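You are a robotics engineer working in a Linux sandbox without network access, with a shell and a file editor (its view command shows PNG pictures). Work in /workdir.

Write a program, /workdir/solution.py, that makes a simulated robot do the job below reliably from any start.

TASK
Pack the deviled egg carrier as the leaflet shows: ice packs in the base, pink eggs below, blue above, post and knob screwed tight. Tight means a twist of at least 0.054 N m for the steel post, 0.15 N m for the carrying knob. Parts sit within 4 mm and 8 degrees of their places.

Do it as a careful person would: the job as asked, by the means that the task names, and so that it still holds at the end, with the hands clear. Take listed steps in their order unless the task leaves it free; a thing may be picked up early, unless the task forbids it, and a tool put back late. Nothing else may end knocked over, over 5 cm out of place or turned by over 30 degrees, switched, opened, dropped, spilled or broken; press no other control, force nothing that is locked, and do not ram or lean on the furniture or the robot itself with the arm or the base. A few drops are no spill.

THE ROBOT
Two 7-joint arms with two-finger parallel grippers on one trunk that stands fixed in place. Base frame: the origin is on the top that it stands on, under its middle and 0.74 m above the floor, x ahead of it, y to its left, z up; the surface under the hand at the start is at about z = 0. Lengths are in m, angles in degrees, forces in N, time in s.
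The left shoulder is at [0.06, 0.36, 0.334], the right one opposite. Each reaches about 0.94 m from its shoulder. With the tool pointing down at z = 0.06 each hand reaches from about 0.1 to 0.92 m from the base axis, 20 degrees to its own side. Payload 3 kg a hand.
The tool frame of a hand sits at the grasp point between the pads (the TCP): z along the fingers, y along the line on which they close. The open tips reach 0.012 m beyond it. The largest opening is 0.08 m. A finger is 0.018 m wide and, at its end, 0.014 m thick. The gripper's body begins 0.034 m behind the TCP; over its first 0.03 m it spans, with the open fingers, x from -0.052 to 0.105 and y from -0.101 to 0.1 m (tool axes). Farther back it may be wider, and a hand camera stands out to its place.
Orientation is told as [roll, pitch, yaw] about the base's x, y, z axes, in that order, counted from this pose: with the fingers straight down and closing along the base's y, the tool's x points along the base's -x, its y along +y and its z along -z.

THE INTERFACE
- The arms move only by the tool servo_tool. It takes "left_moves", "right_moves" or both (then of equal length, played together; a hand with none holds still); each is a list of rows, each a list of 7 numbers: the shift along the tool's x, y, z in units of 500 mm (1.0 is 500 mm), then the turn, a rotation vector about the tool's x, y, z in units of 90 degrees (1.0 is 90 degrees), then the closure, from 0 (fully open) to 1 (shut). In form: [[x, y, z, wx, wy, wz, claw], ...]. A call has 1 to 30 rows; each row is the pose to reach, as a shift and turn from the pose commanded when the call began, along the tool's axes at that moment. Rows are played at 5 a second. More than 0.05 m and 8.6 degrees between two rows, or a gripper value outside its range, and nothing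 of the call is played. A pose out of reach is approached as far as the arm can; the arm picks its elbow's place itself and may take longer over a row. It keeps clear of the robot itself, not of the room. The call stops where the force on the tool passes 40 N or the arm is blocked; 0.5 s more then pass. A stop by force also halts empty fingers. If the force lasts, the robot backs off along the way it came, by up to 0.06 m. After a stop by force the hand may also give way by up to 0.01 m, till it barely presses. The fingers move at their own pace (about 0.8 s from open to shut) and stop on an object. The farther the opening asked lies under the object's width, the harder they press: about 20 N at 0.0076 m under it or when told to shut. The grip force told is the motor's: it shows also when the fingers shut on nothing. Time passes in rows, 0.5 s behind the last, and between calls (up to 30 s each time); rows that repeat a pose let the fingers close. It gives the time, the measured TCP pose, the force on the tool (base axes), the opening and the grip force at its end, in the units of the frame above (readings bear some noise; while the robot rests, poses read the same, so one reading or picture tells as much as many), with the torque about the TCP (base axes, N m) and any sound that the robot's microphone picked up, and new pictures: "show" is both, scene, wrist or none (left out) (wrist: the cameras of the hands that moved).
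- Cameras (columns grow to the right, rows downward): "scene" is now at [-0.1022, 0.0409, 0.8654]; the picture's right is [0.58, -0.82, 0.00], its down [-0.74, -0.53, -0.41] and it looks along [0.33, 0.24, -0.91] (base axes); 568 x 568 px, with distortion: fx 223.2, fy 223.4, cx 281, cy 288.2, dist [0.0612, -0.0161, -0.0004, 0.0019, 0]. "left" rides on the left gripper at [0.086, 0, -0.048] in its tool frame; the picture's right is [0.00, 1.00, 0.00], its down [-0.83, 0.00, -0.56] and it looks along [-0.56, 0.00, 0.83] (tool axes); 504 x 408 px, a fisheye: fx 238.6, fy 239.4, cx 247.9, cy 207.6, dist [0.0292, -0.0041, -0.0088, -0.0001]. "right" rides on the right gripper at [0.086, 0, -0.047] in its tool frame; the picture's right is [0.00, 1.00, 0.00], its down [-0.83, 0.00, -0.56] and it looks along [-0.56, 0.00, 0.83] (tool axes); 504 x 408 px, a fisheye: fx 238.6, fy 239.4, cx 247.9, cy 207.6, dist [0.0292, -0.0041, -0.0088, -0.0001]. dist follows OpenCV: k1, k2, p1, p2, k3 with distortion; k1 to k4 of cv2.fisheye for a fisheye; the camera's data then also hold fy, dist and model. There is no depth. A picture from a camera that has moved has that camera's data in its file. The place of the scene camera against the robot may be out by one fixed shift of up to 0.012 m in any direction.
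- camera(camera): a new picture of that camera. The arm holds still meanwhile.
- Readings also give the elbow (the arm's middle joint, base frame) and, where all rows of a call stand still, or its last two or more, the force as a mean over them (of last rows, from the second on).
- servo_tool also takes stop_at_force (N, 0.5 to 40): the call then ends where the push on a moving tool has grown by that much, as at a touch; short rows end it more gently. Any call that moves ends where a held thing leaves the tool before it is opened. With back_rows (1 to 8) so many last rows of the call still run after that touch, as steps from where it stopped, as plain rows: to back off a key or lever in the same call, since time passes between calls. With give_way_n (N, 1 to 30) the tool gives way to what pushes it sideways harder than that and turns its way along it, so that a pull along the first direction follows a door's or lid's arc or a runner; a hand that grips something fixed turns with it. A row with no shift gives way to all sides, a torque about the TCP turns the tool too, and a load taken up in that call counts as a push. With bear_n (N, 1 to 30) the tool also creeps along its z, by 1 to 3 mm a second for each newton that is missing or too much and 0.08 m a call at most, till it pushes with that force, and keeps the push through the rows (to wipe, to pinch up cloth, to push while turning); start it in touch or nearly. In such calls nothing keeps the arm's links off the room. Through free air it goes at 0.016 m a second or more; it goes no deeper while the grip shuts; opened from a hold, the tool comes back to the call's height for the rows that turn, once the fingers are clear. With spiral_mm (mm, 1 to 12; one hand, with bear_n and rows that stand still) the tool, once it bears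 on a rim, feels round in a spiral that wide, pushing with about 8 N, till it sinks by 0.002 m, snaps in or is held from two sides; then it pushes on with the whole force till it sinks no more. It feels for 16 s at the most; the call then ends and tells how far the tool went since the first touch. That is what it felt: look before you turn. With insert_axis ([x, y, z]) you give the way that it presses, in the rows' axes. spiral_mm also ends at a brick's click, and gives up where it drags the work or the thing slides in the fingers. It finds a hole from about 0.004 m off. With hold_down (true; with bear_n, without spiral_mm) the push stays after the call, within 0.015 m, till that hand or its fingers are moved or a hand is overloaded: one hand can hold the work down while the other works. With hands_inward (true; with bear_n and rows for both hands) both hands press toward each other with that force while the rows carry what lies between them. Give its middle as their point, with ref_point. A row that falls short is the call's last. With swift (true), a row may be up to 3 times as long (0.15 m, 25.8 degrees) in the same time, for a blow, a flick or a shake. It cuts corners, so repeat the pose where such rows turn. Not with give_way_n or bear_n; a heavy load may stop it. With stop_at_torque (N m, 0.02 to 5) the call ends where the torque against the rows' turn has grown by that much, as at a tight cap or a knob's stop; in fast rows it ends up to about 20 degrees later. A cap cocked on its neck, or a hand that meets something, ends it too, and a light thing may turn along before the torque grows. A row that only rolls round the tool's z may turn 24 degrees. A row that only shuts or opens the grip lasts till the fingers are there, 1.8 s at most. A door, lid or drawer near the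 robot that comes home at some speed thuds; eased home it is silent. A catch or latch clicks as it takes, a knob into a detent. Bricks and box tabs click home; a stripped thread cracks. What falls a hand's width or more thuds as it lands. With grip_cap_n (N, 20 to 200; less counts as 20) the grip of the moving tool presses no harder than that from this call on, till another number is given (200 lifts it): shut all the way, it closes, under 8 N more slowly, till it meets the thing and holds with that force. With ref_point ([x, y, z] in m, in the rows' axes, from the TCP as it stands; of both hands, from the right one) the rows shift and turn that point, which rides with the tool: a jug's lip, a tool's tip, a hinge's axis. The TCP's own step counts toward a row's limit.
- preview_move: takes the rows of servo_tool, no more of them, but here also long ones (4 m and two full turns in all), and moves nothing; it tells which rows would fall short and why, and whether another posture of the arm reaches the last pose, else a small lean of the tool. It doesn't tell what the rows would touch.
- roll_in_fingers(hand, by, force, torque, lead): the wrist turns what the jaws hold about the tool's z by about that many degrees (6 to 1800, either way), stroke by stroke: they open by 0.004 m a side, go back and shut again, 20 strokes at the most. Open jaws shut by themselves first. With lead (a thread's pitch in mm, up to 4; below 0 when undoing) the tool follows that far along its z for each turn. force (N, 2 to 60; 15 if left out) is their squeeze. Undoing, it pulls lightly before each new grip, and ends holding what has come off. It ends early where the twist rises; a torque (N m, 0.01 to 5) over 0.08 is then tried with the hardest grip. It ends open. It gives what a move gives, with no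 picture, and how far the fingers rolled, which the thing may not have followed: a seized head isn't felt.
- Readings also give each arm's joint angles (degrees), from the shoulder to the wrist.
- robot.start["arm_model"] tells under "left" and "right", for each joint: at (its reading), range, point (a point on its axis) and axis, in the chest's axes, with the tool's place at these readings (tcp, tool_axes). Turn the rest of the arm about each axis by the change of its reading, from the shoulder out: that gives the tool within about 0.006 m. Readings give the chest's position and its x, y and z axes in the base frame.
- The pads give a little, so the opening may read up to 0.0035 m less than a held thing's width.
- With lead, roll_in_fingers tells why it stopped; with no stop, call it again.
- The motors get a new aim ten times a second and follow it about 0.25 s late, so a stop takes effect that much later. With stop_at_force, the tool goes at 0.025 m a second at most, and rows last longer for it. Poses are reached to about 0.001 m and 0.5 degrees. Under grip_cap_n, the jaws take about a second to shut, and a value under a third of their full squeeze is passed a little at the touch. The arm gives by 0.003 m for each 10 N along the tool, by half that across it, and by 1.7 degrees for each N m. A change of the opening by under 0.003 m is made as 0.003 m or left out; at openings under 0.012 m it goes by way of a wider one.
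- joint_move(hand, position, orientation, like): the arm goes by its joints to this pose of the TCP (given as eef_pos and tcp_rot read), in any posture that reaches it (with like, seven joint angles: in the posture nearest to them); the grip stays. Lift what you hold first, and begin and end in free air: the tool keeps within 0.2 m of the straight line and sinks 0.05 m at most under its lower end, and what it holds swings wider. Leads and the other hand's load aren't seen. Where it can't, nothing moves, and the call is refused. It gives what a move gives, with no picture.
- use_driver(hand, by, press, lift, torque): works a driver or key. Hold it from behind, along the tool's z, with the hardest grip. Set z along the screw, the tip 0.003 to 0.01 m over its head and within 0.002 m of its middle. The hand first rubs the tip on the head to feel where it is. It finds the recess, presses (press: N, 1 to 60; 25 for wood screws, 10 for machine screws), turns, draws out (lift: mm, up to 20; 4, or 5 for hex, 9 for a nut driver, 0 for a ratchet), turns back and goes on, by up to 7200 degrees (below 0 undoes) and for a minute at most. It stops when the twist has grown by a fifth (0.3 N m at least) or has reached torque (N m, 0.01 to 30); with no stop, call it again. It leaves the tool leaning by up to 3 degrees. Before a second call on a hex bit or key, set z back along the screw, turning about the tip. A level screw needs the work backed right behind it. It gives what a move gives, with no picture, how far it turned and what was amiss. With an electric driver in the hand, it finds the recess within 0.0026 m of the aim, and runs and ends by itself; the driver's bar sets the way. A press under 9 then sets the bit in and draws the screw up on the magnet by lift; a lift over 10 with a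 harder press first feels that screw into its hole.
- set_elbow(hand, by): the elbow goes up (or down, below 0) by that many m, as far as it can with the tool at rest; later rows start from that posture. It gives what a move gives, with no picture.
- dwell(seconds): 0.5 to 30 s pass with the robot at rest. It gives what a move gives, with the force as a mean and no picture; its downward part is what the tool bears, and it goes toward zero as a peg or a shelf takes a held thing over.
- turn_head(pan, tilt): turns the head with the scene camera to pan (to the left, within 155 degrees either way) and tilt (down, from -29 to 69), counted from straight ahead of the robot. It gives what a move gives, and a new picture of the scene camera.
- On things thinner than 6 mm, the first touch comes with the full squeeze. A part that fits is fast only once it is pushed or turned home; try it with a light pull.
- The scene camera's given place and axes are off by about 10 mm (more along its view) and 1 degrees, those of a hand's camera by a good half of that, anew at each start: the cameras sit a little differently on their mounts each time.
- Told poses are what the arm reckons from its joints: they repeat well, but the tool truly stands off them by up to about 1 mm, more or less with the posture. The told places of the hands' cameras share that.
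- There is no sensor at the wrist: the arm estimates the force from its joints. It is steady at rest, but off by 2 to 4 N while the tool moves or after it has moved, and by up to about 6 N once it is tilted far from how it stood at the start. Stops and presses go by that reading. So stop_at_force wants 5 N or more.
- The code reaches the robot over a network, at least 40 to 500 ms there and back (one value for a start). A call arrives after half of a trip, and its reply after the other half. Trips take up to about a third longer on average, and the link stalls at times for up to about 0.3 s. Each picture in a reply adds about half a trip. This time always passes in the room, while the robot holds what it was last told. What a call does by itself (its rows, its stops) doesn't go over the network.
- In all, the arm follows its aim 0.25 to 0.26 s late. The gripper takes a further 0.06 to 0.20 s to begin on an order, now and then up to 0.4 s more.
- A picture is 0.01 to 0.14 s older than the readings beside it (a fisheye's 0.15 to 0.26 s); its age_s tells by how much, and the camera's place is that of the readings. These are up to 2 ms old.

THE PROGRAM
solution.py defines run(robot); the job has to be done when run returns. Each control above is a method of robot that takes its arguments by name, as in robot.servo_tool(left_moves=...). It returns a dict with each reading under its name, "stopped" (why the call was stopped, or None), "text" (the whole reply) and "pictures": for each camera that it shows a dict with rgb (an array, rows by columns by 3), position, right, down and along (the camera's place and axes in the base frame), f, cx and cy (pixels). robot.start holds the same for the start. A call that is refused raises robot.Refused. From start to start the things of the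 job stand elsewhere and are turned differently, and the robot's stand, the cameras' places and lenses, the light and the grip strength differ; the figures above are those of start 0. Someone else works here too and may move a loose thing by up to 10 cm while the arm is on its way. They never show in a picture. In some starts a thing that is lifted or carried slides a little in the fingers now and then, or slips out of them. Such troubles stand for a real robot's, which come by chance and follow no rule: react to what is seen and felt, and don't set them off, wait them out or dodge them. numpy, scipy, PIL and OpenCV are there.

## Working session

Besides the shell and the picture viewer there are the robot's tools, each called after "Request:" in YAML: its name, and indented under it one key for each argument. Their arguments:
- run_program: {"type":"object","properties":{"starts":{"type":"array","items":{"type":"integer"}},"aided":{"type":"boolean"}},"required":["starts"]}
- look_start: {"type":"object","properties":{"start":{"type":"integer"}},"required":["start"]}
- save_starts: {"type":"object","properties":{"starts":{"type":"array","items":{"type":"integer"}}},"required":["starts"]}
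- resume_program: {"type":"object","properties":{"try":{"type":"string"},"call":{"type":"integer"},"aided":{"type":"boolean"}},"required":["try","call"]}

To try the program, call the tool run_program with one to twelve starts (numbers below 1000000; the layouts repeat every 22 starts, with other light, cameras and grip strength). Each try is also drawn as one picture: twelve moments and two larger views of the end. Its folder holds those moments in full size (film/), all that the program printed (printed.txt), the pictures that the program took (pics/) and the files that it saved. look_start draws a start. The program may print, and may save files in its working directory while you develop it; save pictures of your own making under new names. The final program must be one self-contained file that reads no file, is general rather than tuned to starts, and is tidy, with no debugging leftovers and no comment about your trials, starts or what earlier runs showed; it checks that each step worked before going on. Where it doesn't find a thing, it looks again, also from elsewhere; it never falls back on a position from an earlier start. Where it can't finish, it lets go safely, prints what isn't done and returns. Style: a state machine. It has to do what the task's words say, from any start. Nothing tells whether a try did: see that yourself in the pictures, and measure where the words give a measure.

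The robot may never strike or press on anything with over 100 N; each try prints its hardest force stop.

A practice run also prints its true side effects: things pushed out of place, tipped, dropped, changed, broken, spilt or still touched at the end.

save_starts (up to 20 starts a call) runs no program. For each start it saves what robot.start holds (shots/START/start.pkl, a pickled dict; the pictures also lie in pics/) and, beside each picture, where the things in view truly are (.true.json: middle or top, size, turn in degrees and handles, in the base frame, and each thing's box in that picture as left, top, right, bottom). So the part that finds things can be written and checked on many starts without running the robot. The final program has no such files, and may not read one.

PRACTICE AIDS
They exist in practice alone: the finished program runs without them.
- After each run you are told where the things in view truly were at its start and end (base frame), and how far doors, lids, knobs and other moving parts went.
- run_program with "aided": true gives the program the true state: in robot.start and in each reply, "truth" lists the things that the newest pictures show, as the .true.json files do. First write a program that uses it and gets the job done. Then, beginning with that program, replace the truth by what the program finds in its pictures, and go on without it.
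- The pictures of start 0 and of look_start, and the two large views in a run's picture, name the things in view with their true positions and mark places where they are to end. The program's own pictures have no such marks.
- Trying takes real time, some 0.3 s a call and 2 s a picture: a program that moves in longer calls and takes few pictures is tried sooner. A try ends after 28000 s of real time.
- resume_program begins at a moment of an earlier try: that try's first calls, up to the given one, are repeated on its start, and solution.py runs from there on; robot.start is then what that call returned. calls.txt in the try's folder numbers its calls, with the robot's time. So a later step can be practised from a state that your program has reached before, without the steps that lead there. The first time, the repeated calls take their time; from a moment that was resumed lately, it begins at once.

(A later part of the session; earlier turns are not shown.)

```bash
cd /workdir && cat src/g_table.py src/h_plan.py
```

```text
# ---------------------------------------------------------------------------------------------------------------------
# What is known about the table
# ---------------------------------------------------------------------------------------------------------------------

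STOCK = {BASE: 1, TRAY: 2, COVER: 1, PACK: 2, KNOB: 1, BOARD: 1, PINK: 4, BLUE: 4, BLOCK: 1}
POST_IN_BLOCK = pose(z=.004)


@dataclass(eq=False)
class Thing:
    kind: Kind
    frame: np.ndarray
    home: bool = False  # whether it is known to sit right, or to be tight


class Table:
    """The walls, the things that lie loose, and the stack: the carrier's base with all that is packed on it."""

    def __init__(self, walls):
        self.walls = walls
        self.stands, self.clutter, self.loose, self.stack = [], [], [], []

    @property
    def base(self):
        return self.stack[0]

    @property
    def top(self):
        return [thing for thing in self.stack if thing.kind in (BASE, TRAY, COVER)][-1]

    def things(self, without=()):
        return [thing for thing in self.loose + self.stack if thing not in without]

    def lying(self, kind):
        return [thing for thing in self.loose if thing.kind is kind]

    def boxes(self, without=()):
        filled = [each for thing in self.things(without) for each in boxes_of(thing.kind, thing.frame)]
        return self.stands + self.clutter + filled

    def note(self, thing, frame, alone=False):
        """Takes note of a thing's new pose and gives the change. The stack moves as one, or from that part upward."""
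        change = frame @ np.linalg.inv(thing.frame)
        for each in self.stack[self.stack.index(thing) * alone:] if thing in self.stack else [thing]:
            each.frame = change @ each.frame
        return change

    def level_at(self, frame):
        """The height of what a small thing stands on: the board or the table."""
        boards = [boxes_of(BOARD, board.frame)[0] for board in self.lying(BOARD)]
        return max([0.] + [each[6] for each in boards if plan_distance(frame[:3, 3], np.array(each))[0] < 0])


def level(frame, height=None):
    return pose(frame[0, 3], frame[1, 3], frame[2, 3] if height is None else height, yaw_of(frame))


def hidden_by(things):
    """A test of which points a view cannot see for the things in front of them."""
    def hidden(view, points):
        lines = points[:, None] + np.linspace(0, 1, 50)[:, None] ** 1.5 * (view.place - points)[:, None]
        out = np.zeros(len(points), bool)
        for thing in things:
            own = carried(np.linalg.inv(thing.frame), lines)
            if np.linalg.norm(own, axis=-1).min() < .15:
                for half_x, half_y, top, corner in thing.kind.tiers:
                    inside = plan_distance(own, np.array([0, 0, 0, half_x, half_y, corner]))[0] < .002
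                    inside &= (own[..., 2] > -.002) & (own[..., 2] < top + .002)
                    out |= inside.any(1) & ~inside[:, 0]
        return out
    return hidden


def sighted(thing, views, table, doubt=FLAT, pivot=SAME, turns=(SAME,)):
    """A thing's pose as some views show it, or None if it is not where it is thought to be, turned in one of some ways.

    The doubt and the turns are counted along the axes of a pivot, which is a pose in the thing's frame.
    """
    back, hidden = np.linalg.inv(pivot), hidden_by(table.things([thing]))
    pieces = [(carried(back, points), look, roughness) for points, look, roughness in thing.kind.outlines]
    trials = [fit(pieces, thing.frame @ pivot @ turn, views, doubt, hidden=hidden) for turn in turns]
    frame, agreement, count = max(trials, key=lambda trial: trial[1])
    return frame @ back if agreement > .35 and count > 10 else None


def find_stack(views, table):
    """Finds the partly packed carrier again by its topmost broad part, where it was or nearby. Tells if it did."""
    top = table.top
    was, middle = top.frame, top.frame[:3, 3]
    xs, ys = (np.arange(each - .25, each + .25, CELL) for each in middle[:2])
    guesses = [guess @ pose(yaw=yaw) for guess, _ in candidates(top.kind, views, xs, ys, 3, middle[2])
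               for yaw in (range(0, 180, 15) if top.kind is COVER else (0,))]
    best, most = was, .35
    for guess in [was] + guesses:
        table.note(top, pose(*guess[:3, 3], yaw_of(was) + wrapped(yaw_of(guess) - yaw_of(was), 180)))
        hidden = hidden_by([thing for thing in table.stack if thing is not top])
        frame, agreement, count = fit(top.kind.outlines, top.frame, views_of(views, guess), FLAT, hidden=hidden)
        if agreement > most and count > 30:
            best, most = frame, agreement + .1 * (guess is was)
    table.note(top, best)
    return best is not was


def find_astray(kind, views, table, floor):
    """Finds a thing that lies on the carrier at about some height without being packed. Tells if it did."""
    xs, ys = (np.arange(each - .09, each + .09, CELL) for each in table.base.frame[:2, 3])
    for guess, _ in candidates(kind, views, xs, ys, 6, floor):
        if not any(thing.kind is kind and np.linalg.norm((thing.frame - guess)[:3, 3]) < .025 for thing in table.things()):
            frame, agreement = pin_down(kind, guess, views, FREE / 2)
            if agreement > .45 and apart(frame, guess) < .015:
                table.loose.append(Thing(kind, frame))
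                return True
    return False


def settled(egg, views, table):
    """An egg's pose, set flat on what it stands on unless it clearly leans."""
    if tilt_of(egg.frame) > 14:
        return egg.frame
    return fit(egg.kind.outlines, level(egg.frame, table.level_at(egg.frame)), views_of(views, egg.frame), FLAT)[0]


def take_stock(views, table):
    """Finds all that is not yet packed, and what else is in the way. Gives the kinds of which some are missing."""
    xs, ys = np.arange(-.05, table.walls[0], CELL), np.arange(-.55, table.walls[1], CELL)
    table.stands, table.clutter, table.loose = find_stands(views, table.walls), [], []
    missing = [BASE] if table.stack and not find_stack(views, table) else []
    post_is_loose = not any(thing.kind is POST for thing in table.stack)
    for kind, count in STOCK.items():
        count -= sum(thing.kind is kind for thing in table.stack)
        taken = ROBOT_FEET + (table.stands if kind is BOARD else table.boxes(table.lying(BOARD)))
        found = [Thing(kind, frame) for frame in find(kind, views, xs, ys, count, taken)] if count else []
        for egg in found if kind in EGGS else ():
            egg.frame = settled(egg, views, table)
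        (table.stack if kind is BASE else table.loose).extend(found)
        if len(found) < count and (kind not in (BOARD, BLOCK) or post_is_loose):
            missing.append(kind)
    if post_is_loose:
        table.loose += [Thing(POST, block.frame @ POST_IN_BLOCK) for block in table.lying(BLOCK)]
    table.clutter = find_clutter(views, table.walls, ROBOT_FEET + table.boxes())
    return missing


# ---------------------------------------------------------------------------------------------------------------------
# Planning: which hand takes a thing how, and by way of which spot
# ---------------------------------------------------------------------------------------------------------------------

HOVER = .075
AWKWARD = 4.5
SMALL_PARTS = (PACK, TRAY, PINK, BLUE, KNOB)


@dataclass(frozen=True, eq=False)
class Grip:
    tool: np.ndarray  # the tool's pose in the thing's frame
    width: float
    cost: float


@dataclass(frozen=True, eq=False)
class Handling:
    grips: list
    play: float            # how much wider than the thing the fingers open to take it
    release: float         # how much wider they open to let it go
    rise: float = .04      # the straight lift that takes it clear


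def grips(height, yaws, leans, width, along=0., cost=0.):
    return [Grip(pose(along, 0, height, yaw) @ DOWN @ pose(pitch=lean), width, cost + (lean / 40) ** 2 + (lean < 0) / 2)
            for yaw in yaws for lean in leans]


def egg_grips(yaw):
    width = np.hypot(.0537 * np.sin(np.radians(yaw)), .041 * np.cos(np.radians(yaw)))
    cost = (abs(wrapped(yaw, 90)) / 20) ** 1.5 + .7 * abs(np.sin(np.radians(yaw)))
    return [grip for height, extra in ((.02, 0), (.023, .6))
            for grip in grips(height, [yaw], (0, 15, 30, 45, 55, -15), width, cost=cost + extra)]


def pack_grips(along, roll):
    """Grips beside the middle, where a finger clears the base's boss. A rolled hand keeps off a leaflet's stand."""
    rolled = pose(z=.017, roll=roll) @ pose(z=-.017)
    return [Grip(rolled @ grip.tool, grip.width, grip.cost + (roll / 12) ** 2)
            for grip in grips(.022, (0, 180), (0, 15, -15), .0293, along)]


ALL_ROUND = range(0, 360, 15)
# The hubs of trays and cover are eight-sided: held by two flats, they cannot creep round in the fingers.
CORNERS = np.arange(0, 360, 45)
FLATS = CORNERS + 22.5
EGG_HANDLING = Handling([grip for yaw in ALL_ROUND for grip in egg_grips(yaw)], .013, .007)
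HANDLING = {
    BASE: Handling(grips(.025, (80, 90, 100, 260, 270, 280), (0, 10, 20, -10), .024), .012, .011, .045),
    PACK: Handling([grip for along in (-.026, .026) for roll in (0, 10, -10, 14, -14) for grip in pack_grips(along, roll)],
                   .012, .005),
    TRAY: Handling(grips(.04, FLATS, (0, 12, 24, -12), .02) + grips(.04, CORNERS, (0, 12, 24), .0215, cost=2), .02, .012),
    PINK: EGG_HANDLING,
    BLUE: EGG_HANDLING,
    POST: Handling(grips(.099, ALL_ROUND, (0, 15, 30, 45, -15), .0113), .022, .018, .05),
    COVER: Handling(grips(.1065, FLATS, (0,), .0313) + grips(.1085, FLATS, (12, -12), .0313, cost=1)
                    + grips(.1065, CORNERS, (0,), .0338, cost=4), .02, .016),
    KNOB: Handling(grips(.025, ALL_ROUND, (0, 12, 24, -12), .0367), .018, .014),
}


@dataclass(frozen=True, eq=False)
class Goal:
    frames: list           # poses, all as good, at which a thing may be let go
    rise: float = .04      # from how far above it is lowered
    inside: tuple = ()     # things into which the fingers reach
    square: tuple = ()     # the tool's axes that have to be square to the thing's upright


@dataclass(frozen=True, eq=False)
class Landing:
    """A tool pose at a thing, with the postures before and after: drawn back empty, and raised with the load."""
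    tool: np.ndarray
    hover: np.ndarray
    raised: np.ndarray
    cost: float


@dataclass(frozen=True, eq=False)
class Plan:
    hand: str
    thing: Thing
    grip: Grip
    goal: Goal
    take: Landing
    put: Landing
    cost: float


def load_balls(kind, in_tool):
    """Small balls spread through a held thing, in the tool's frame."""
    points = []
    for half_x, half_y, top, corner in kind.tiers:
        steps = [np.linspace(-half, half, 2 * int(half / .03) + 3) for half in (half_x - .003, half_y - .003)]
        grid = np.array(list(itertools.product(*steps, np.linspace(.004, top - .003, int(top / .04) + 2))))
        points.append(grid[plan_distance(grid, np.array([0, 0, 0, half_x, half_y, corner]))[0] < 0])
    points = carried(in_tool, np.vstack(points))
    return np.column_stack([points, np.full(len(points), .0035)])


def like_turns(kind):
    """Turns that leave a kind of thing as it was."""
    return [SAME, HALF_TURN] if kind.turns else [pose(yaw=yaw) for yaw in ALL_ROUND[::2]]


def carrier_box(frame, grown=0.):
    """The room that the carrier takes while it is packed."""
    return box(frame, .079 + grown, .071 + grown, .105, .004 + grown)


def unease(hand, places):
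    """How far places on the table lie outside the ring in which an arm works well with the tool upright."""
    reach = np.linalg.norm(np.asarray(places)[..., :2] - SHOULDER[hand][:2], axis=-1)
    return (.36 - reach).clip(0) + (reach - .68).clip(0)


def landings(space, tool, rise, estimate):
    """A few unlike ways for the arm to land at a tool pose."""
    found, options = [], space.free_postures(tool)
    least = strain(postures(space.hand, tool)).min()
    for _ in range(8):
        if not len(options) or len(found) > 2:
            break
        joints, unlike = options[0], 10
        ends = [nearest_posture(space.hand, end, joints, 45) for end in (tool @ pose(z=-HOVER), shifted(tool, (0, 0, rise)))]
        if all(end is not None for end in ends):
            gap = space.arm_gap(link_frames(space.hand, [joints, *ends])).min()
            if gap > 0:
                found.append(Landing(tool, *ends, estimate + strain([joints, *ends]).max() - least + max(0., 1 - gap / .02)))
                unlike = 60
        options = options[np.abs(options - joints).max(1) > unlike]
    return found


@dataclass(eq=False)
class Take:
    """One way to take a thing up. The arm's postures are only worked out once they are wanted."""
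    space: Space
    grip: Grip
    tool: np.ndarray
    rise: float
    estimate: float

    @cached_property
    def landings(self):
        return landings(self.space, self.tool, self.rise, self.estimate)


def easiest(takes):
    """The way to take a thing that costs least once the arm's postures are worked out, and that cost."""
    best = None, np.inf
    for take in takes:
        if take.estimate < best[1] - .2:
            best = min([best] + [(take, landing.cost) for landing in take.landings], key=lambda each: each[1])
    return best


class Planner:
    def __init__(self, table, parked):
        self.table, self.parked = table, parked
        self.shunned = []  # hands and tool poses at which something went wrong

    def space(self, hand, without=(), extra=(), **options):
        return Space(hand, self.table.walls, [*self.table.boxes(without), *extra], self.parked[OTHER[hand]], **options)

    def loaded_space(self, hand, thing, in_tool, opening):
        return self.space(hand, self.riders(thing), opening=opening, load=load_balls(thing.kind, in_tool),
                          load_up=in_tool[:3, 2])

    def riders(self, thing):
        return self.table.stack if thing in self.table.stack else [thing]

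    def estimates(self, space, tools, openings, rise):
        """For tool poses, a lower bound of the cost of landing there: infinite where hand or reach forbid it."""
        tracks = np.stack([tools @ pose(z=-back) for back in (0, .02, .045, HOVER)]
                          + [shifted(tools, (0, 0, rise * share)) for share in (.4, 1)], 1)
        shapes = np.array([hand_shape(opening) for opening in openings])[:, None]
        costs = np.full(len(tools), np.inf)
        for i in np.flatnonzero(space.tool_gap(tracks[:, :1], shapes)[:, 0] > 0):
            options = postures(space.hand, tools[i])
            if len(options) and (gap := space.tool_gap(tracks[i], shapes[i]).min()) > 0:
                setbacks = sum(hand == space.hand and apart(tool, tools[i]) < .02 and turn_between(tool, tools[i]) < 25
                               for hand, tool in self.shunned)
                to_trunk = ball_gap(placed_balls(tracks[i], shapes[i]), TRUNK_BALLS).min()
                costs[i] = (strain(options).min() + 2 * max(0., 1 - gap / .007) ** 2
                            + 20 * max(0., 1 - to_trunk / .03) ** 2 + 2 * setbacks ** 2)
        return costs

    def takes(self, thing, extra=(), without=()):
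        """The ways to take a thing up, the likeliest first."""
        handling, found = HANDLING[thing.kind], []
        tools = np.array([thing.frame @ grip.tool for grip in handling.grips])
        openings = [grip.width + handling.play for grip in handling.grips]
        for hand in HANDS:
            space = self.space(hand, [*self.riders(thing), *without], extra)
            costs = self.estimates(space, tools, openings, handling.rise)
            found += [Take(space, grip, tool, handling.rise, cost + grip.cost)
                      for cost, grip, tool in zip(costs, handling.grips, tools) if cost < np.inf]
        return sorted(found, key=lambda take: take.estimate)

    def direct(self, thing, goal, takes, joints=None, limit=np.inf):
        """The cheapest plan to bring a thing to a goal in one grip. Given the arms' joints, the routes are checked.

        The search works out a take, then a tool pose at the goal, then the routes, always where the cost is least.
        """
        spaces = {hand: self.space(hand, [*self.riders(thing), *goal.inside]) for hand in HANDS}
        order, routes = itertools.count(), 0
        queue = [(take.estimate, next(order), take) for take in takes
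                 if all(abs(take.grip.tool[2, axis]) < .01 for axis in goal.square)]
        while queue and queue[0][0] < limit and routes < 6 and next(order) < 2500:
            item = heapq.heappop(queue)[2]
            if isinstance(item, Plan):
                if joints is None or self.has_routes(item, joints[item.hand]):
                    return item
                routes += 1
            elif isinstance(item, Take):
                tools = np.array(goal.frames) @ item.grip.tool
                openings = [item.grip.width + HANDLING[thing.kind].release] * len(tools)
                costs = self.estimates(spaces[item.space.hand], tools, openings, goal.rise) if item.landings else ()
                for cost, tool in sorted(zip(costs, tools), key=lambda each: each[0])[:4]:
                    heapq.heappush(queue, (item.landings[0].cost + cost, next(order), (item, tool, cost)))
            else:
                take, tool, cost = item
                for up, down in itertools.product(take.landings, landings(spaces[take.space.hand], tool, goal.rise, cost)):
                    change = np.abs(up.raised - down.raised)
                    if change[:6].max() < 130:
                        plan = Plan(take.space.hand, thing, take.grip, goal, up, down, up.cost + down.cost + change.max() / 300)
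                        heapq.heappush(queue, (plan.cost, next(order), plan))
        return None

    def has_routes(self, plan, joints):
        empty = self.space(plan.hand, opening=plan.grip.width + HANDLING[plan.thing.kind].play)
        loaded = self.loaded_space(plan.hand, plan.thing, np.linalg.inv(plan.grip.tool), plan.grip.width)
        return bool(loaded.route(plan.take.raised, plan.put.raised) and empty.route(joints, plan.take.hover))

    def free_spots(self, thing, hands, kept_free):
        """Poses on the bare table where a thing has room, within easy reach of some hands; the best first."""
        boxes = np.array(ROBOT_FEET + self.table.boxes([thing]) + list(kept_free))
        places = table_grid(np.arange(.1, self.table.walls[0] - .12, .015), np.arange(-.3, self.table.walls[1] - .08, .015))
        places, spots = places.reshape(-1, 3), []
        for yaw in (0, 45, 90, 135) if thing.kind.turns else (0,):
            underside = load_balls(thing.kind, pose(yaw=yaw))
            underside = underside[underside[:, 2] == underside[:, 2].min()]
            gaps = box_gap(np.pad(places, ((0, 0), (0, 1)))[:, None] + underside, boxes)
            costs = 15 * sum(unease(hand, places) for hand in hands) - 25 * gaps + np.linalg.norm(places - thing.frame[:3, 3], axis=1)
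            costs[gaps < .01] = np.inf
            for _ in range(6):
                best = np.argmin(costs)
                if costs[best] < np.inf:
                    spots.append((costs[best], pose(*places[best], yaw)))
                    costs[np.linalg.norm(places - places[best], axis=1) < .05] = np.inf
        return [frame for _, frame in sorted(spots, key=lambda spot: spot[0])]

    def by_way_of_spot(self, thing, goal, takes, joints, kept_free, limit=np.inf):
        """The plan that sets a thing down on a spot from which it gets to its goal well, or None."""
        take = easiest(takes)[0]
        if not take or thing.kind in (BASE, POST):
            return None
        hands = {take.space.hand, min(HANDS, key=lambda hand: unease(hand, goal.frames[0][:3, 3]))}
        best, lying, found = None, thing.frame, 0
        for spot in self.free_spots(thing, hands, kept_free)[:16]:
            first = self.direct(thing, Goal([spot @ turn for turn in like_turns(thing.kind)]), takes, joints, limit - 1)
            if first:
                thing.frame = spot
                second = self.direct(thing, goal, self.takes(thing), limit=limit - first.cost)
                thing.frame = lying
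                if second:
                    best, limit, found = first, first.cost + second.cost, found + 1
            if found > 1:
                break
        return best

    def setting_aside(self, thing, place, joints, kept_free=()):
        """The plan that takes a thing to a spot from which it can later be brought to the carrier's place, or None."""
        above = Goal([shifted(place, (0, 0, .11))])
        return self.by_way_of_spot(thing, above, self.takes(thing), joints, [carrier_box(place, .05), *kept_free])

    def unblocking(self, thing, joints, limit):
        """The plan that sets aside a small part which keeps the hands from taking a thing more cheaply, or None."""
        small = [other for other in self.table.loose if other.kind in SMALL_PARTS and other is not thing]
        take, cost = easiest(self.takes(thing, without=small))
        if cost >= limit:
            return None
        lane = box(level(take.tool @ pose(z=-.1)), .17, .13, .1)
        opening = take.grip.width + HANDLING[thing.kind].play
        for blocker in small:
            space = self.space(take.space.hand, [thing] + [other for other in small if other is not blocker])
            estimate = self.estimates(space, take.tool[None], [opening], take.rise)[0]
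            if estimate == np.inf or not landings(space, take.tool, take.rise, estimate):
                plan = self.setting_aside(blocker, self.table.base.frame, joints, [lane])
                if plan:
                    return plan
        return None

    def upright_over(self, thing, height, opening):
        """The hand and the landing that set the tool upright at some height in a packed part, with room to turn it."""
        yaws = FLATS if thing.kind is TRAY else ALL_ROUND
        tools, found = np.array([thing.frame @ pose(z=height, yaw=yaw) @ DOWN for yaw in yaws]), []
        for hand in HANDS:
            space = self.space(hand, [thing, self.table.base])
            for tool, cost in zip(tools, self.estimates(space, tools, [opening] * len(tools), HOVER)):
                for landing in landings(space, tool, HOVER, cost) if cost < np.inf else ():
                    off_middle = abs(landing.hover[6] - (JOINT_LOW[6] + JOINT_HIGH[6]) / 2)
                    found.append((landing.cost + off_middle / 60 + 30 * unease(hand, tool[:3, 3]), hand, landing))
        if not found:
            raise Trouble(f'no hand gets at the {thing.kind.name} from above')
        return min(found, key=lambda each: each[0])[1:]

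    def toward(self, things, goal, joints):
        """The next move that brings one of some like things to a goal or nearer to it, or None."""
        takes = {thing: self.takes(thing) for thing in things}
        at_hand = sorted((thing for thing in things if takes[thing]), key=lambda thing: takes[thing][0].estimate)
        best, kept_free = None, [carrier_box(self.table.base.frame, .03)]
        for thing in at_hand:
            best = self.direct(thing, goal, takes[thing], joints, best.cost - .5 if best else np.inf) or best
        for thing in at_hand if not best or best.cost > AWKWARD else ():
            first = self.by_way_of_spot(thing, goal, takes[thing], joints, kept_free, best.cost if best else np.inf)
            if first:
                best = first
                break
        for thing in things if not best or best.take.cost > AWKWARD else ():
            first = self.unblocking(thing, joints, best.take.cost - 1.5 if best else np.inf)
            if first:
                return first
        return best
```

```bash
cd /workdir && cat src/i_steps.py src/j_work.py
```

```text
# ---------------------------------------------------------------------------------------------------------------------
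# The leaflet's steps, and where on the table to do them
# ---------------------------------------------------------------------------------------------------------------------

@dataclass(frozen=True, eq=False)
class Step:
    name: str
    kind: Kind
    guide: int          # the part of the stack, counted from the base, on which its seats are given
    seats: tuple        # the poses on that part at which it may be at home
    drop: np.ndarray    # its pose, from the seat, when it is let go
    rise: float         # from how far above that it is lowered
    slack: float        # how far short of that it may stop and still be let go
    square: tuple = ()  # the tool's axes that have to be square to its upright


def egg_steps(kind, tray):
    return [Step(kind.name, kind, tray, (pose(x, y, .003),), pose(z=.003), .045, .004)
            for x, y in itertools.product((.039, -.039), (.036, -.036))]


LOWER_TRAY, UPPER_TRAY, LID = 3, 9, 14
PACK_STEP = Step('ice pack', PACK, 0, (pose(0, .034, .006), pose(0, -.034, .006, 180)),
                 pose(0, .0018, .0039, roll=15), .05, .007, (1,))
STEPS = [PACK_STEP, PACK_STEP,
         Step('lower tray', TRAY, 0, (pose(z=.028),), SAME, .045, .009),
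         *egg_steps(PINK, LOWER_TRAY),
         Step('post', POST, LOWER_TRAY, (pose(z=-.008),), pose(z=.004), .062, .005),
         Step('upper tray', TRAY, 0, (pose(z=.07),), pose(z=.002), .09, .064),
         *egg_steps(BLUE, UPPER_TRAY),
         Step('cover', COVER, 0, (pose(z=.024),), SAME, .135, .013),
         Step('knob', KNOB, LID, (pose(z=.107),), pose(z=.008), .035, .005, (0, 1))]


TOLERANCE = .004
# How far a part may be from its seat: sideways, in height, turned and tilted. Ice packs are pressed home later,
# and the upper tray is turned square later.
LEEWAY = {PACK: (.012, .016, 10, 30), TRAY: (TOLERANCE, TOLERANCE, 180, 4), COVER: (TOLERANCE, TOLERANCE, 8, 4),
          PINK: (TOLERANCE, TOLERANCE, 8, 8), BLUE: (TOLERANCE, TOLERANCE, 8, 8)}


def next_step(table):
    return STEPS[len(table.stack) - 1] if 0 < len(table.stack) <= len(STEPS) else None


def free_seats(step, table):
    seats = [table.stack[step.guide].frame @ seat for seat in step.seats]
    return [seat for seat in seats if not any(thing.kind is PACK is step.kind and apart(thing.frame, seat) < .02 for thing in table.stack)]


def nearest_seat(thing, step, table):
    return min(free_seats(step, table), key=lambda seat: apart(seat, thing.frame))


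def astray(thing, table):
    return apart(thing.frame, table.base.frame) < .07


def sits(thing, step, table, strict):
    """Whether a thing lies on its seat; if strict, with a quarter of the leeway to spare."""
    off = np.linalg.inv(nearest_seat(thing, step, table)) @ thing.frame
    errors = np.hypot(*off[:2, 3]), abs(off[2, 3]), abs(wrapped(yaw_of(off), 180)), tilt_of(off)
    return thing.kind in LEEWAY and bool(np.all(errors < np.multiply(LEEWAY[thing.kind], .75 if strict else 1)))


def goal_of(step, table):
    frames = [seat @ step.drop @ turn for seat in free_seats(step, table) for turn in like_turns(step.kind)]
    return Goal(frames, step.rise, table.stack[:1] if step.kind is PACK else (), step.square)


def room_at(frames, boxes):
    """How far the carrier would stand from any of some boxes, at each of some poses."""
    points = carried(frames, table_grid(np.linspace(-.079, .079, 9), np.linspace(-.071, .071, 9)).reshape(-1, 3))
    return plan_distance(points[:, :, None], np.array(boxes))[0].min((1, 2))


def work_places(table):
    """Poses at which the arms can pack the carrier with the tool upright, once small things are cleared; best first."""
    base = table.base.frame
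    places = table_grid(np.arange(.15, table.walls[0] - .25, .01), np.arange(-.2, table.walls[1] - .2, .01)).reshape(-1, 3)
    places = np.vstack([base[:3, 3], places[np.linalg.norm(places - base[:3, 3], axis=1) < .25]])
    frames = np.tile(pose(yaw=90 * round(yaw_of(base) / 90)), (len(places), 1, 1))
    frames[0], frames[1:, :3, 3] = base, places[1:]
    uneasy = np.array([unease(hand, places) for hand in HANDS])
    costs = np.linalg.norm(places - places[0], axis=1) + 40 * uneasy.min(0)
    costs[1:] += 1
    near = [each for each in table.clutter if np.hypot(*(each[:2] - base[:2, 3])) < .4]
    room = room_at(frames, ROBOT_FEET + table.stands + near)
    costs[room < np.where(np.arange(len(room)), .035, .025)] = np.inf
    for thing in table.loose:
        room = room_at(frames, boxes_of(thing.kind, thing.frame))
        room[0] += .02
        if thing.kind in SMALL_PARTS:
            costs += (room < .006) * (3. if thing.kind is TRAY else .7) + 10 * (.025 - room).clip(0, .019)
        else:
            costs[room < (.004 if thing.kind is BOARD else .05)] = np.inf
        far = np.array([[np.linalg.norm((thing.frame[:3, 3] - SHOULDER[hand])[:2]) > .74] for hand in HANDS])
        costs += .5 * np.maximum(far, (uneasy / .06).clip(0, 1)).min(0)
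    return [frames[i] for i in np.argsort(costs)[:30] if costs[i] < np.inf]


def making_room(planner, joints):
    """The next move that gets the base to a good place to work at, or None if there is nothing to gain.

    Things that lie on that place, or that the packed carrier would shut in, are set aside first.
    """
    table = planner.table
    for place in work_places(table)[::6]:
        room, moved = [carrier_box(place)], apart(place, table.base.frame) > 0
        for thing in [thing for thing in table.loose if thing.kind in SMALL_PARTS]:
            gap = room_at(place[None], boxes_of(thing.kind, thing.frame))[0]
            in_the_way = moved and gap < .006
            if in_the_way or (gap < .06 and easiest(planner.takes(thing, room))[1] > 3):
                plan = planner.setting_aside(thing, place, joints)
                if plan:
                    return plan
                if in_the_way:
                    break
        else:
            if not moved:
                return None
            plan = planner.direct(table.base, Goal([place, place @ HALF_TURN], .045), planner.takes(table.base), joints)
            if plan:
                return plan
    return None


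def next_move(planner, joints):
    """The next move of the job, and the step that it completes, if any."""
    table = planner.table
    step = next_step(table)
    strays = [thing for thing in table.lying(step.kind) if astray(thing, table)]
    goal = goal_of(step, table)
    plan = making_room(planner, joints) if len(table.stack) == LOWER_TRAY and not strays else None
    plan = plan or planner.toward(strays or table.lying(step.kind), goal, joints)
    if not plan and step.kind is PACK:
        plan = making_room(planner, joints)
    return plan, step if plan and plan.goal is goal else None


# ---------------------------------------------------------------------------------------------------------------------
# Going about, looking and handling
# ---------------------------------------------------------------------------------------------------------------------

PARKING = {'left': (.42, .33, .6), 'right': (.42, -.5, .6)}
# The survey's views: x, share of the way across an arm's strip of the table, turn, lean and distance of the camera.
SURVEY = ((.2, 1, 0, 32, .4), (.42, 1, -70, 15, .36), (.36, .5, -150, 15, .4),
          (.2, 0, -60, 30, .38), (.42, 0, 70, 15, .36), (.5, .5, 0, 0, .36))
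# Changes to a view that is out of reach, the least first: x, y, turn, lean, distance.
VIEW_CHANGES = np.array(sorted(itertools.product((0, .05, .1), (0, -.05, -.1), (0, 25, -25, 50, -50), (0, -12, 12), (0, .05)),
                               key=lambda change: np.abs(change) @ (20, 20, 1 / 25, 1 / 12, 20)))
EGG_SQUEEZES = (.003, .003, .003, .004, .005)
SEATED = .0018
IN_HAND = np.array([.003, .0015, .003, .005, .06, .04])
TIPS = [pose(pitch=pitch) for pitch in (0, 4, -4)]
ROUND_ABOUT = [radius * np.array([np.cos(turn), np.sin(turn), 0]) for radius, phase in ((.0011, 0), (.0022, 30))
               for turn in np.radians(np.array([0, 180, 60, 240, 120, 300]) + phase)]


@dataclass(frozen=True)
class Sway:
    """How a part that has caught on an edge is moved about till it drops."""
    sizes: tuple   # along its length, across it, and turned
    cycles: tuple  # how often each of these goes to and fro in one round
    force: float


SWAYS = {PACK: Sway((.0022, .0012, 0), (1, 4, 0), 7), TRAY: Sway((.002, .002, 1.5), (3, 4, 2), 3),
         COVER: Sway((.0004, .0004, 2.5), (4, 5, 1), 3)}


class Worker:
    """The skills that the steps of the job are made of."""

    def __init__(self, robot):
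        self.rig = Rig(robot)
        self.table = self.planner = None
        self.parked = {}
        self.plan = self.taken_at = None  # the move at hand, and where its thing was gripped while that is held
        self.rounds = 0

    # Going about -----------------------------------------------------------------------------------------------------

    def free_space(self, hand, blanket=False):
        """The room for an empty hand. Under a blanket, all of the table counts as taken."""
        walls = self.table.walls
        boxes = [box(pose(.45, .3), .35, 1.2, .14), box(pose(walls[0] - .1, .3), .1, 1.2, .14, slope=STAND_SLOPE)]
        return Space(hand, walls, self.table.boxes() + (boxes if blanket or not self.table.stack else []),
                     self.rig.joints(OTHER[hand]), self.rig.opening(hand))

    def loaded_space(self):
        plan = self.plan
        return self.planner.loaded_space(plan.hand, plan.thing, np.linalg.inv(plan.grip.tool), plan.grip.width)

    def travel(self, hand, joints, space):
        if np.abs(self.rig.joints(hand) - joints).max() < 2:
            return
        way = space.route(self.rig.joints(hand), joints, tries=500)
        if way is None:
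            raise Setback(f'the {hand} arm finds no free way')
        for stop in way:
            self.rig.swing(hand, stop)

    def park(self, hand):
        if np.abs(self.rig.joints(hand) - self.parked[hand]).max() > 8:
            self.travel(hand, self.parked[hand], self.free_space(hand))

    def reach(self, hand, joints, opening):
        self.park(OTHER[hand])
        if abs(self.rig.opening(hand) - opening) > .002:
            self.rig.set_opening(hand, opening)
        self.travel(hand, joints, self.free_space(hand))

    # Looking ---------------------------------------------------------------------------------------------------------

    def view_from(self, space, target, heading, lean, distance, changes=VIEW_CHANGES):
        """A view of a point from about that side, in a list; or none if the arm does not get there."""
        rig, hand = self.rig, space.hand
        for dx, dy, more_turn, more_lean, farther in changes:
            tool = rig.aim(hand, target + (dx, dy, 0), heading + more_turn, lean + more_lean, distance + farther)
            options = space.free_postures(tool, .01) if space.tool_gap(tool[None])[0] > .01 else []
            options = [joints for joints in options if strain(joints) < 1.6]
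            if options:
                with contextlib.suppress(Setback):
                    self.travel(hand, min(options, key=lambda each: strain(each) + np.abs(each - rig.joints(hand)).max() / 200), space)
                    return [rig.look(hand)]
        return []

    def look_round(self):
        """Views of the whole table from above. Each round takes them from other sides."""
        views, (shift, swerve) = [], ((0, 0), (-.05, 60), (.05, -60))[self.rounds % 3]
        self.rounds += 1
        for hand, near, far, side in (('left', .2, self.table.walls[1] - .22, 1), ('right', .1, -.24, -1)):
            self.park(OTHER[hand])
            space = self.free_space(hand, blanket=True)
            for x, share, turn, lean, distance in SURVEY:
                target = np.array([x + shift, near + share * (far - near), 0])
                heading = np.degrees(np.arctan2(*(target - SHOULDER[hand])[1::-1])) + side * turn + swerve
                views += self.view_from(space, target, heading, lean, distance)
        return views

    def circle(self, hand, frame, lean=-18, distance=.3, count=2):
        """Close views of a box-like thing from beyond its corners, opposite ones first."""
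        self.park(OTHER[hand])
        if self.rig.opening(hand) < .06:
            self.rig.set_opening(hand, .07)
        space, views = self.free_space(hand), []
        facing = yaw_of(self.rig.tool(hand) @ DOWN)
        heading = facing + wrapped(yaw_of(frame) + 45 - facing, 90)
        changes = VIEW_CHANGES[~VIEW_CHANGES[:, :2].any(1)] * (1, 1, .4, .6, 1)
        for turn in (0, 180, 90, 270):
            if len(views) < count:
                views += self.view_from(space, frame[:3, 3] + (0, 0, .03), heading + turn, lean, distance, changes)
        return views

    def look_for(self, thing, views, doubt=FLAT, turns=(SAME,)):
        """Takes note of where some views show a thing, and gives the change from where it was thought to be."""
        frame = sighted(thing, views, self.table, doubt, turns=turns)
        if frame is None:
            raise Trouble(f'the {thing.kind.name} is not where it was')
        return self.table.note(thing, frame)

    def in_hand(self, view):
        """The held thing's pose in the tool's frame, or None if a view does not show it there.

        The grip tells that pose better than the camera does, least of all a height, so only a clear slip counts.
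        """
        plan, tool, kind = self.plan, self.rig.tool(self.plan.hand), self.plan.thing.kind
        gripped = tool @ np.linalg.inv(plan.grip.tool)
        self.table.note(plan.thing, gripped)
        pivot = pose(*plan.grip.tool[:3, 3], yaw_of(plan.grip.tool @ pose(yaw=90)) - 90)
        doubt = IN_HAND * (1, 1, 1, 1, 1, 1 if kind.turns else .001)
        turns = TIPS if kind in (TRAY, COVER) else [SAME]
        held = sighted(plan.thing, [view], self.table, doubt, pivot, turns)
        if held is not None and abs((np.linalg.inv(gripped @ pivot) @ held @ pivot)[2, 3]) < .005:
            held = sighted(plan.thing, [view], self.table, doubt * (1, 1, .1, 1, 1, 1), pivot, turns)
        if held is None:
            return None
        slipped = np.linalg.norm(((held - gripped) @ pivot)[:3, 3]) > .003 or turn_between(held, gripped) > 3.2
        return np.linalg.inv(tool) @ (held if slipped and kind is not POST else gripped)

    # Handling --------------------------------------------------------------------------------------------------------

    def feel_to(self, hand, tool):
        """Moves the tool to a pose or till it touches something, and gives how far it stayed from that pose.

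        The arm's own friction can pass for a touch, so a stop only counts once a further try gets no nearer.
        """
        left = np.linalg.norm((self.rig.tool(hand) - tool)[:3, 3])
        for attempt in range(4):
            near = between(tool, self.rig.tool(hand), [min(1., .006 / max(left, 1e-6))])[0]
            stopped = self.rig.slide(hand, [near, tool], step=(.015, .0021), stop_at_force=TOUCH)
            left, before = np.linalg.norm((self.rig.tool(hand) - tool)[:3, 3]), left
            if not stopped or left < .002 or (attempt and left > before - .001):
                break
        return left

    def approach(self, hand, tool):
        self.rig.glide(hand, tool @ pose(z=-.035))
        if self.feel_to(hand, tool) > .004:
            raise (Trouble if self.rig.state['stopped'] else Setback)('the fingers did not get down to the grip')

    def grip(self, hand, thing, width):
        """Closes the fingers: firmly on a hard thing, and on an egg only till they press lightly."""
        if thing.kind in EGGS:
            held = any(self.pinch(hand, width - squeeze) for squeeze in EGG_SQUEEZES)
        else:
            self.rig.set_opening(hand, 0.)
            held = abs(self.rig.opening(hand) - width) < .004
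        if not held:
            raise Trouble(f'the fingers did not close on the {thing.kind.name}')

    def pinch(self, hand, opening):
        """Closes the fingers in one go from free air and lets them come to rest. Tells if they press on something."""
        rig = self.rig
        if rig.opening(hand) < opening + .008:
            rig.set_opening(hand, opening + .013)
        rig.set_opening(hand, opening)
        readings = [rig.opening(hand)]
        while len(readings) < 3 or (np.ptp(readings[-3:]) > .0005 and len(readings) < 9):
            rig.call('dwell', seconds=.5)
            readings.append(rig.opening(hand))
        rig.asked[hand] = min(opening, rig.opening(hand) + .0005)
        return rig.opening(hand) < opening + .0008 and rig.pinching(hand)

    def check_hold(self):
        rig, plan = self.rig, self.plan
        if plan.thing.kind in EGGS:
            held = rig.pinching(plan.hand) or self.in_hand(rig.look(plan.hand)) is not None
        else:
            held = abs(rig.opening(plan.hand) - plan.grip.width) < .004
        if not held:
            self.taken_at = None
            raise Trouble(f'the {plan.thing.kind.name} has slipped out of the fingers')

    def lift(self, height):
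        top = shifted(self.rig.tool(self.plan.hand), (0, 0, height))
        for _ in range(2):
            stopped = self.rig.slide(self.plan.hand, [top], step=.01)
            self.check_hold()
            if not stopped:
                return
        raise Trouble(f'the lift was stopped: {stopped}')

    def lower(self, tool, rise, slack):
        """Lowers the held thing till the tool is at a pose.

        A close-fitting thing that catches is tried round about, and then as if it had tipped in the fingers.
        """
        rig, hand, thing = self.rig, self.plan.hand, self.plan.thing
        fitted = thing.kind not in (*EGGS, PACK)
        for tip in TIPS if fitted else [SAME]:
            here = rig.tool(hand)
            rig.slide(hand, [shifted(here, (0, 0, max(tool[2, 3] + rise - here[2, 3], 0))), shifted(tool @ tip, (0, 0, rise))])
            for offset in [np.zeros(3)] + ROUND_ABOUT * fitted:
                if offset.any():
                    above = shifted(rig.tool(hand), (0, 0, .004))
                    rig.slide(hand, [above, shifted(tool @ tip, offset + (0, 0, above[2, 3] - tool[2, 3]))])
                self.feel_to(hand, shifted(tool @ tip, offset - (0, 0, .003 * fitted)))
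                if rig.tool(hand)[2, 3] - tool[2, 3] < slack:
                    return
                self.check_hold()
        raise Trouble(f'the {thing.kind.name} does not go down into its place')

    def slot_in(self, tool, frame, rise, slack):
        """Lowers an ice pack to a pose between its tight brackets, which then settle its place.

        Its long end goes down first and is pushed against its bracket; then the pack is levelled and its lower edge
        pushed against the inner brackets. The light base gives way to what is too much.
        """
        length = frame[:3, 0] * -np.sign(self.plan.grip.tool[0, 3])
        inward = np.append(frame[:2, 2], 0) / np.hypot(*frame[:2, 2])
        end = frame[:3, 3] + PACK.tiers[0][0] * length
        dip = np.eye(4)
        dip[:3, :3] = Rotation.from_rotvec(np.cross((0, 0, 1), length) * np.radians(4)).as_matrix()
        dipped = shifted(dip @ shifted(tool, -end), end + (0, 0, .0012))
        self.lower(shifted(dipped, -.003 * length), rise, slack)
        way = [shifted(dipped, .0035 * length), shifted(tool, .0028 * length + (0, 0, .0008)),
               shifted(tool, .0028 * length + .0038 * inward + (0, 0, .0008))]
        self.rig.slide(self.plan.hand, [stop for stop in way for _ in range(3)], step=.002, stop_at_force=2 * TOUCH)

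    def work_in(self, hand, kind, frame, height):
        """Bears down on a part at a pose and sways it ever more, till it drops. Tells if the tool came down to a height."""
        rig, middle, sway = self.rig, self.rig.tool(hand), SWAYS[kind]
        phases = np.linspace(0, 2 * np.pi, 28)[1:, None] * sway.cycles
        for scale in (1, 2, 3.2):
            middle[2, 3] = rig.tool(hand)[2, 3]
            pivot = pose(*middle[:3, 3], yaw_of(frame))
            way = [pivot @ pose(x, y, 0, yaw) @ np.linalg.inv(pivot) @ middle
                   for x, y, yaw in scale * np.sin(phases) * sway.sizes]
            rig.slide(hand, way + [middle] * 2, bear_n=sway.force, insert_axis=(-middle[2, :3]).tolist())
            if rig.tool(hand)[2, 3] - height < SEATED:
                return True
        return False

    def turn(self, hand, degrees, **options):
        """Turns what the fingers hold clockwise about the tool's axis."""
        self.rig.slide(hand, [self.rig.tool(hand) @ pose(yaw=degrees)], **options)

    def let_go(self, hand, opening):
        self.rig.set_opening(hand, opening)
        self.taken_at = None
        tool = self.rig.tool(hand)
        self.rig.slide(hand, [tool @ pose(z=-.03)], step=.01)
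        self.rig.glide(hand, tool @ pose(z=-HOVER))

    def put_back(self):
        """Sets the held thing down where it was taken."""
        rig, plan, tool = self.rig, self.plan, self.taken_at
        hand, handling = plan.hand, HANDLING[plan.thing.kind]
        self.check_hold()
        for landing in (plan.put, plan.take):
            here, clear = rig.tool(hand), tool_at(hand, landing.raised)
            if apart(here, clear) < .02 and here[2, 3] < clear[2, 3] - .005:
                rig.slide(hand, [shifted(here, (0, 0, clear[2, 3] - here[2, 3]))], step=.01)
        self.travel(hand, plan.take.raised, self.loaded_space())
        self.lower(tool, handling.rise, .008)
        self.table.note(plan.thing, tool @ np.linalg.inv(plan.grip.tool))
        self.let_go(hand, plan.grip.width + handling.release)

    def draw_back(self):
        """Opens and raises a hand that is down among the things."""
        rig = self.rig
        for hand in HANDS:
            if self.free_space(hand).tool_gap(rig.tool(hand)[None])[0] < TRAVEL_MARGIN:
                rig.set_opening(hand, rig.opening(hand) + .01)
                rig.slide(hand, [rig.tool(hand) @ pose(z=-.04)], stop_at_force=2 * TOUCH)
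```

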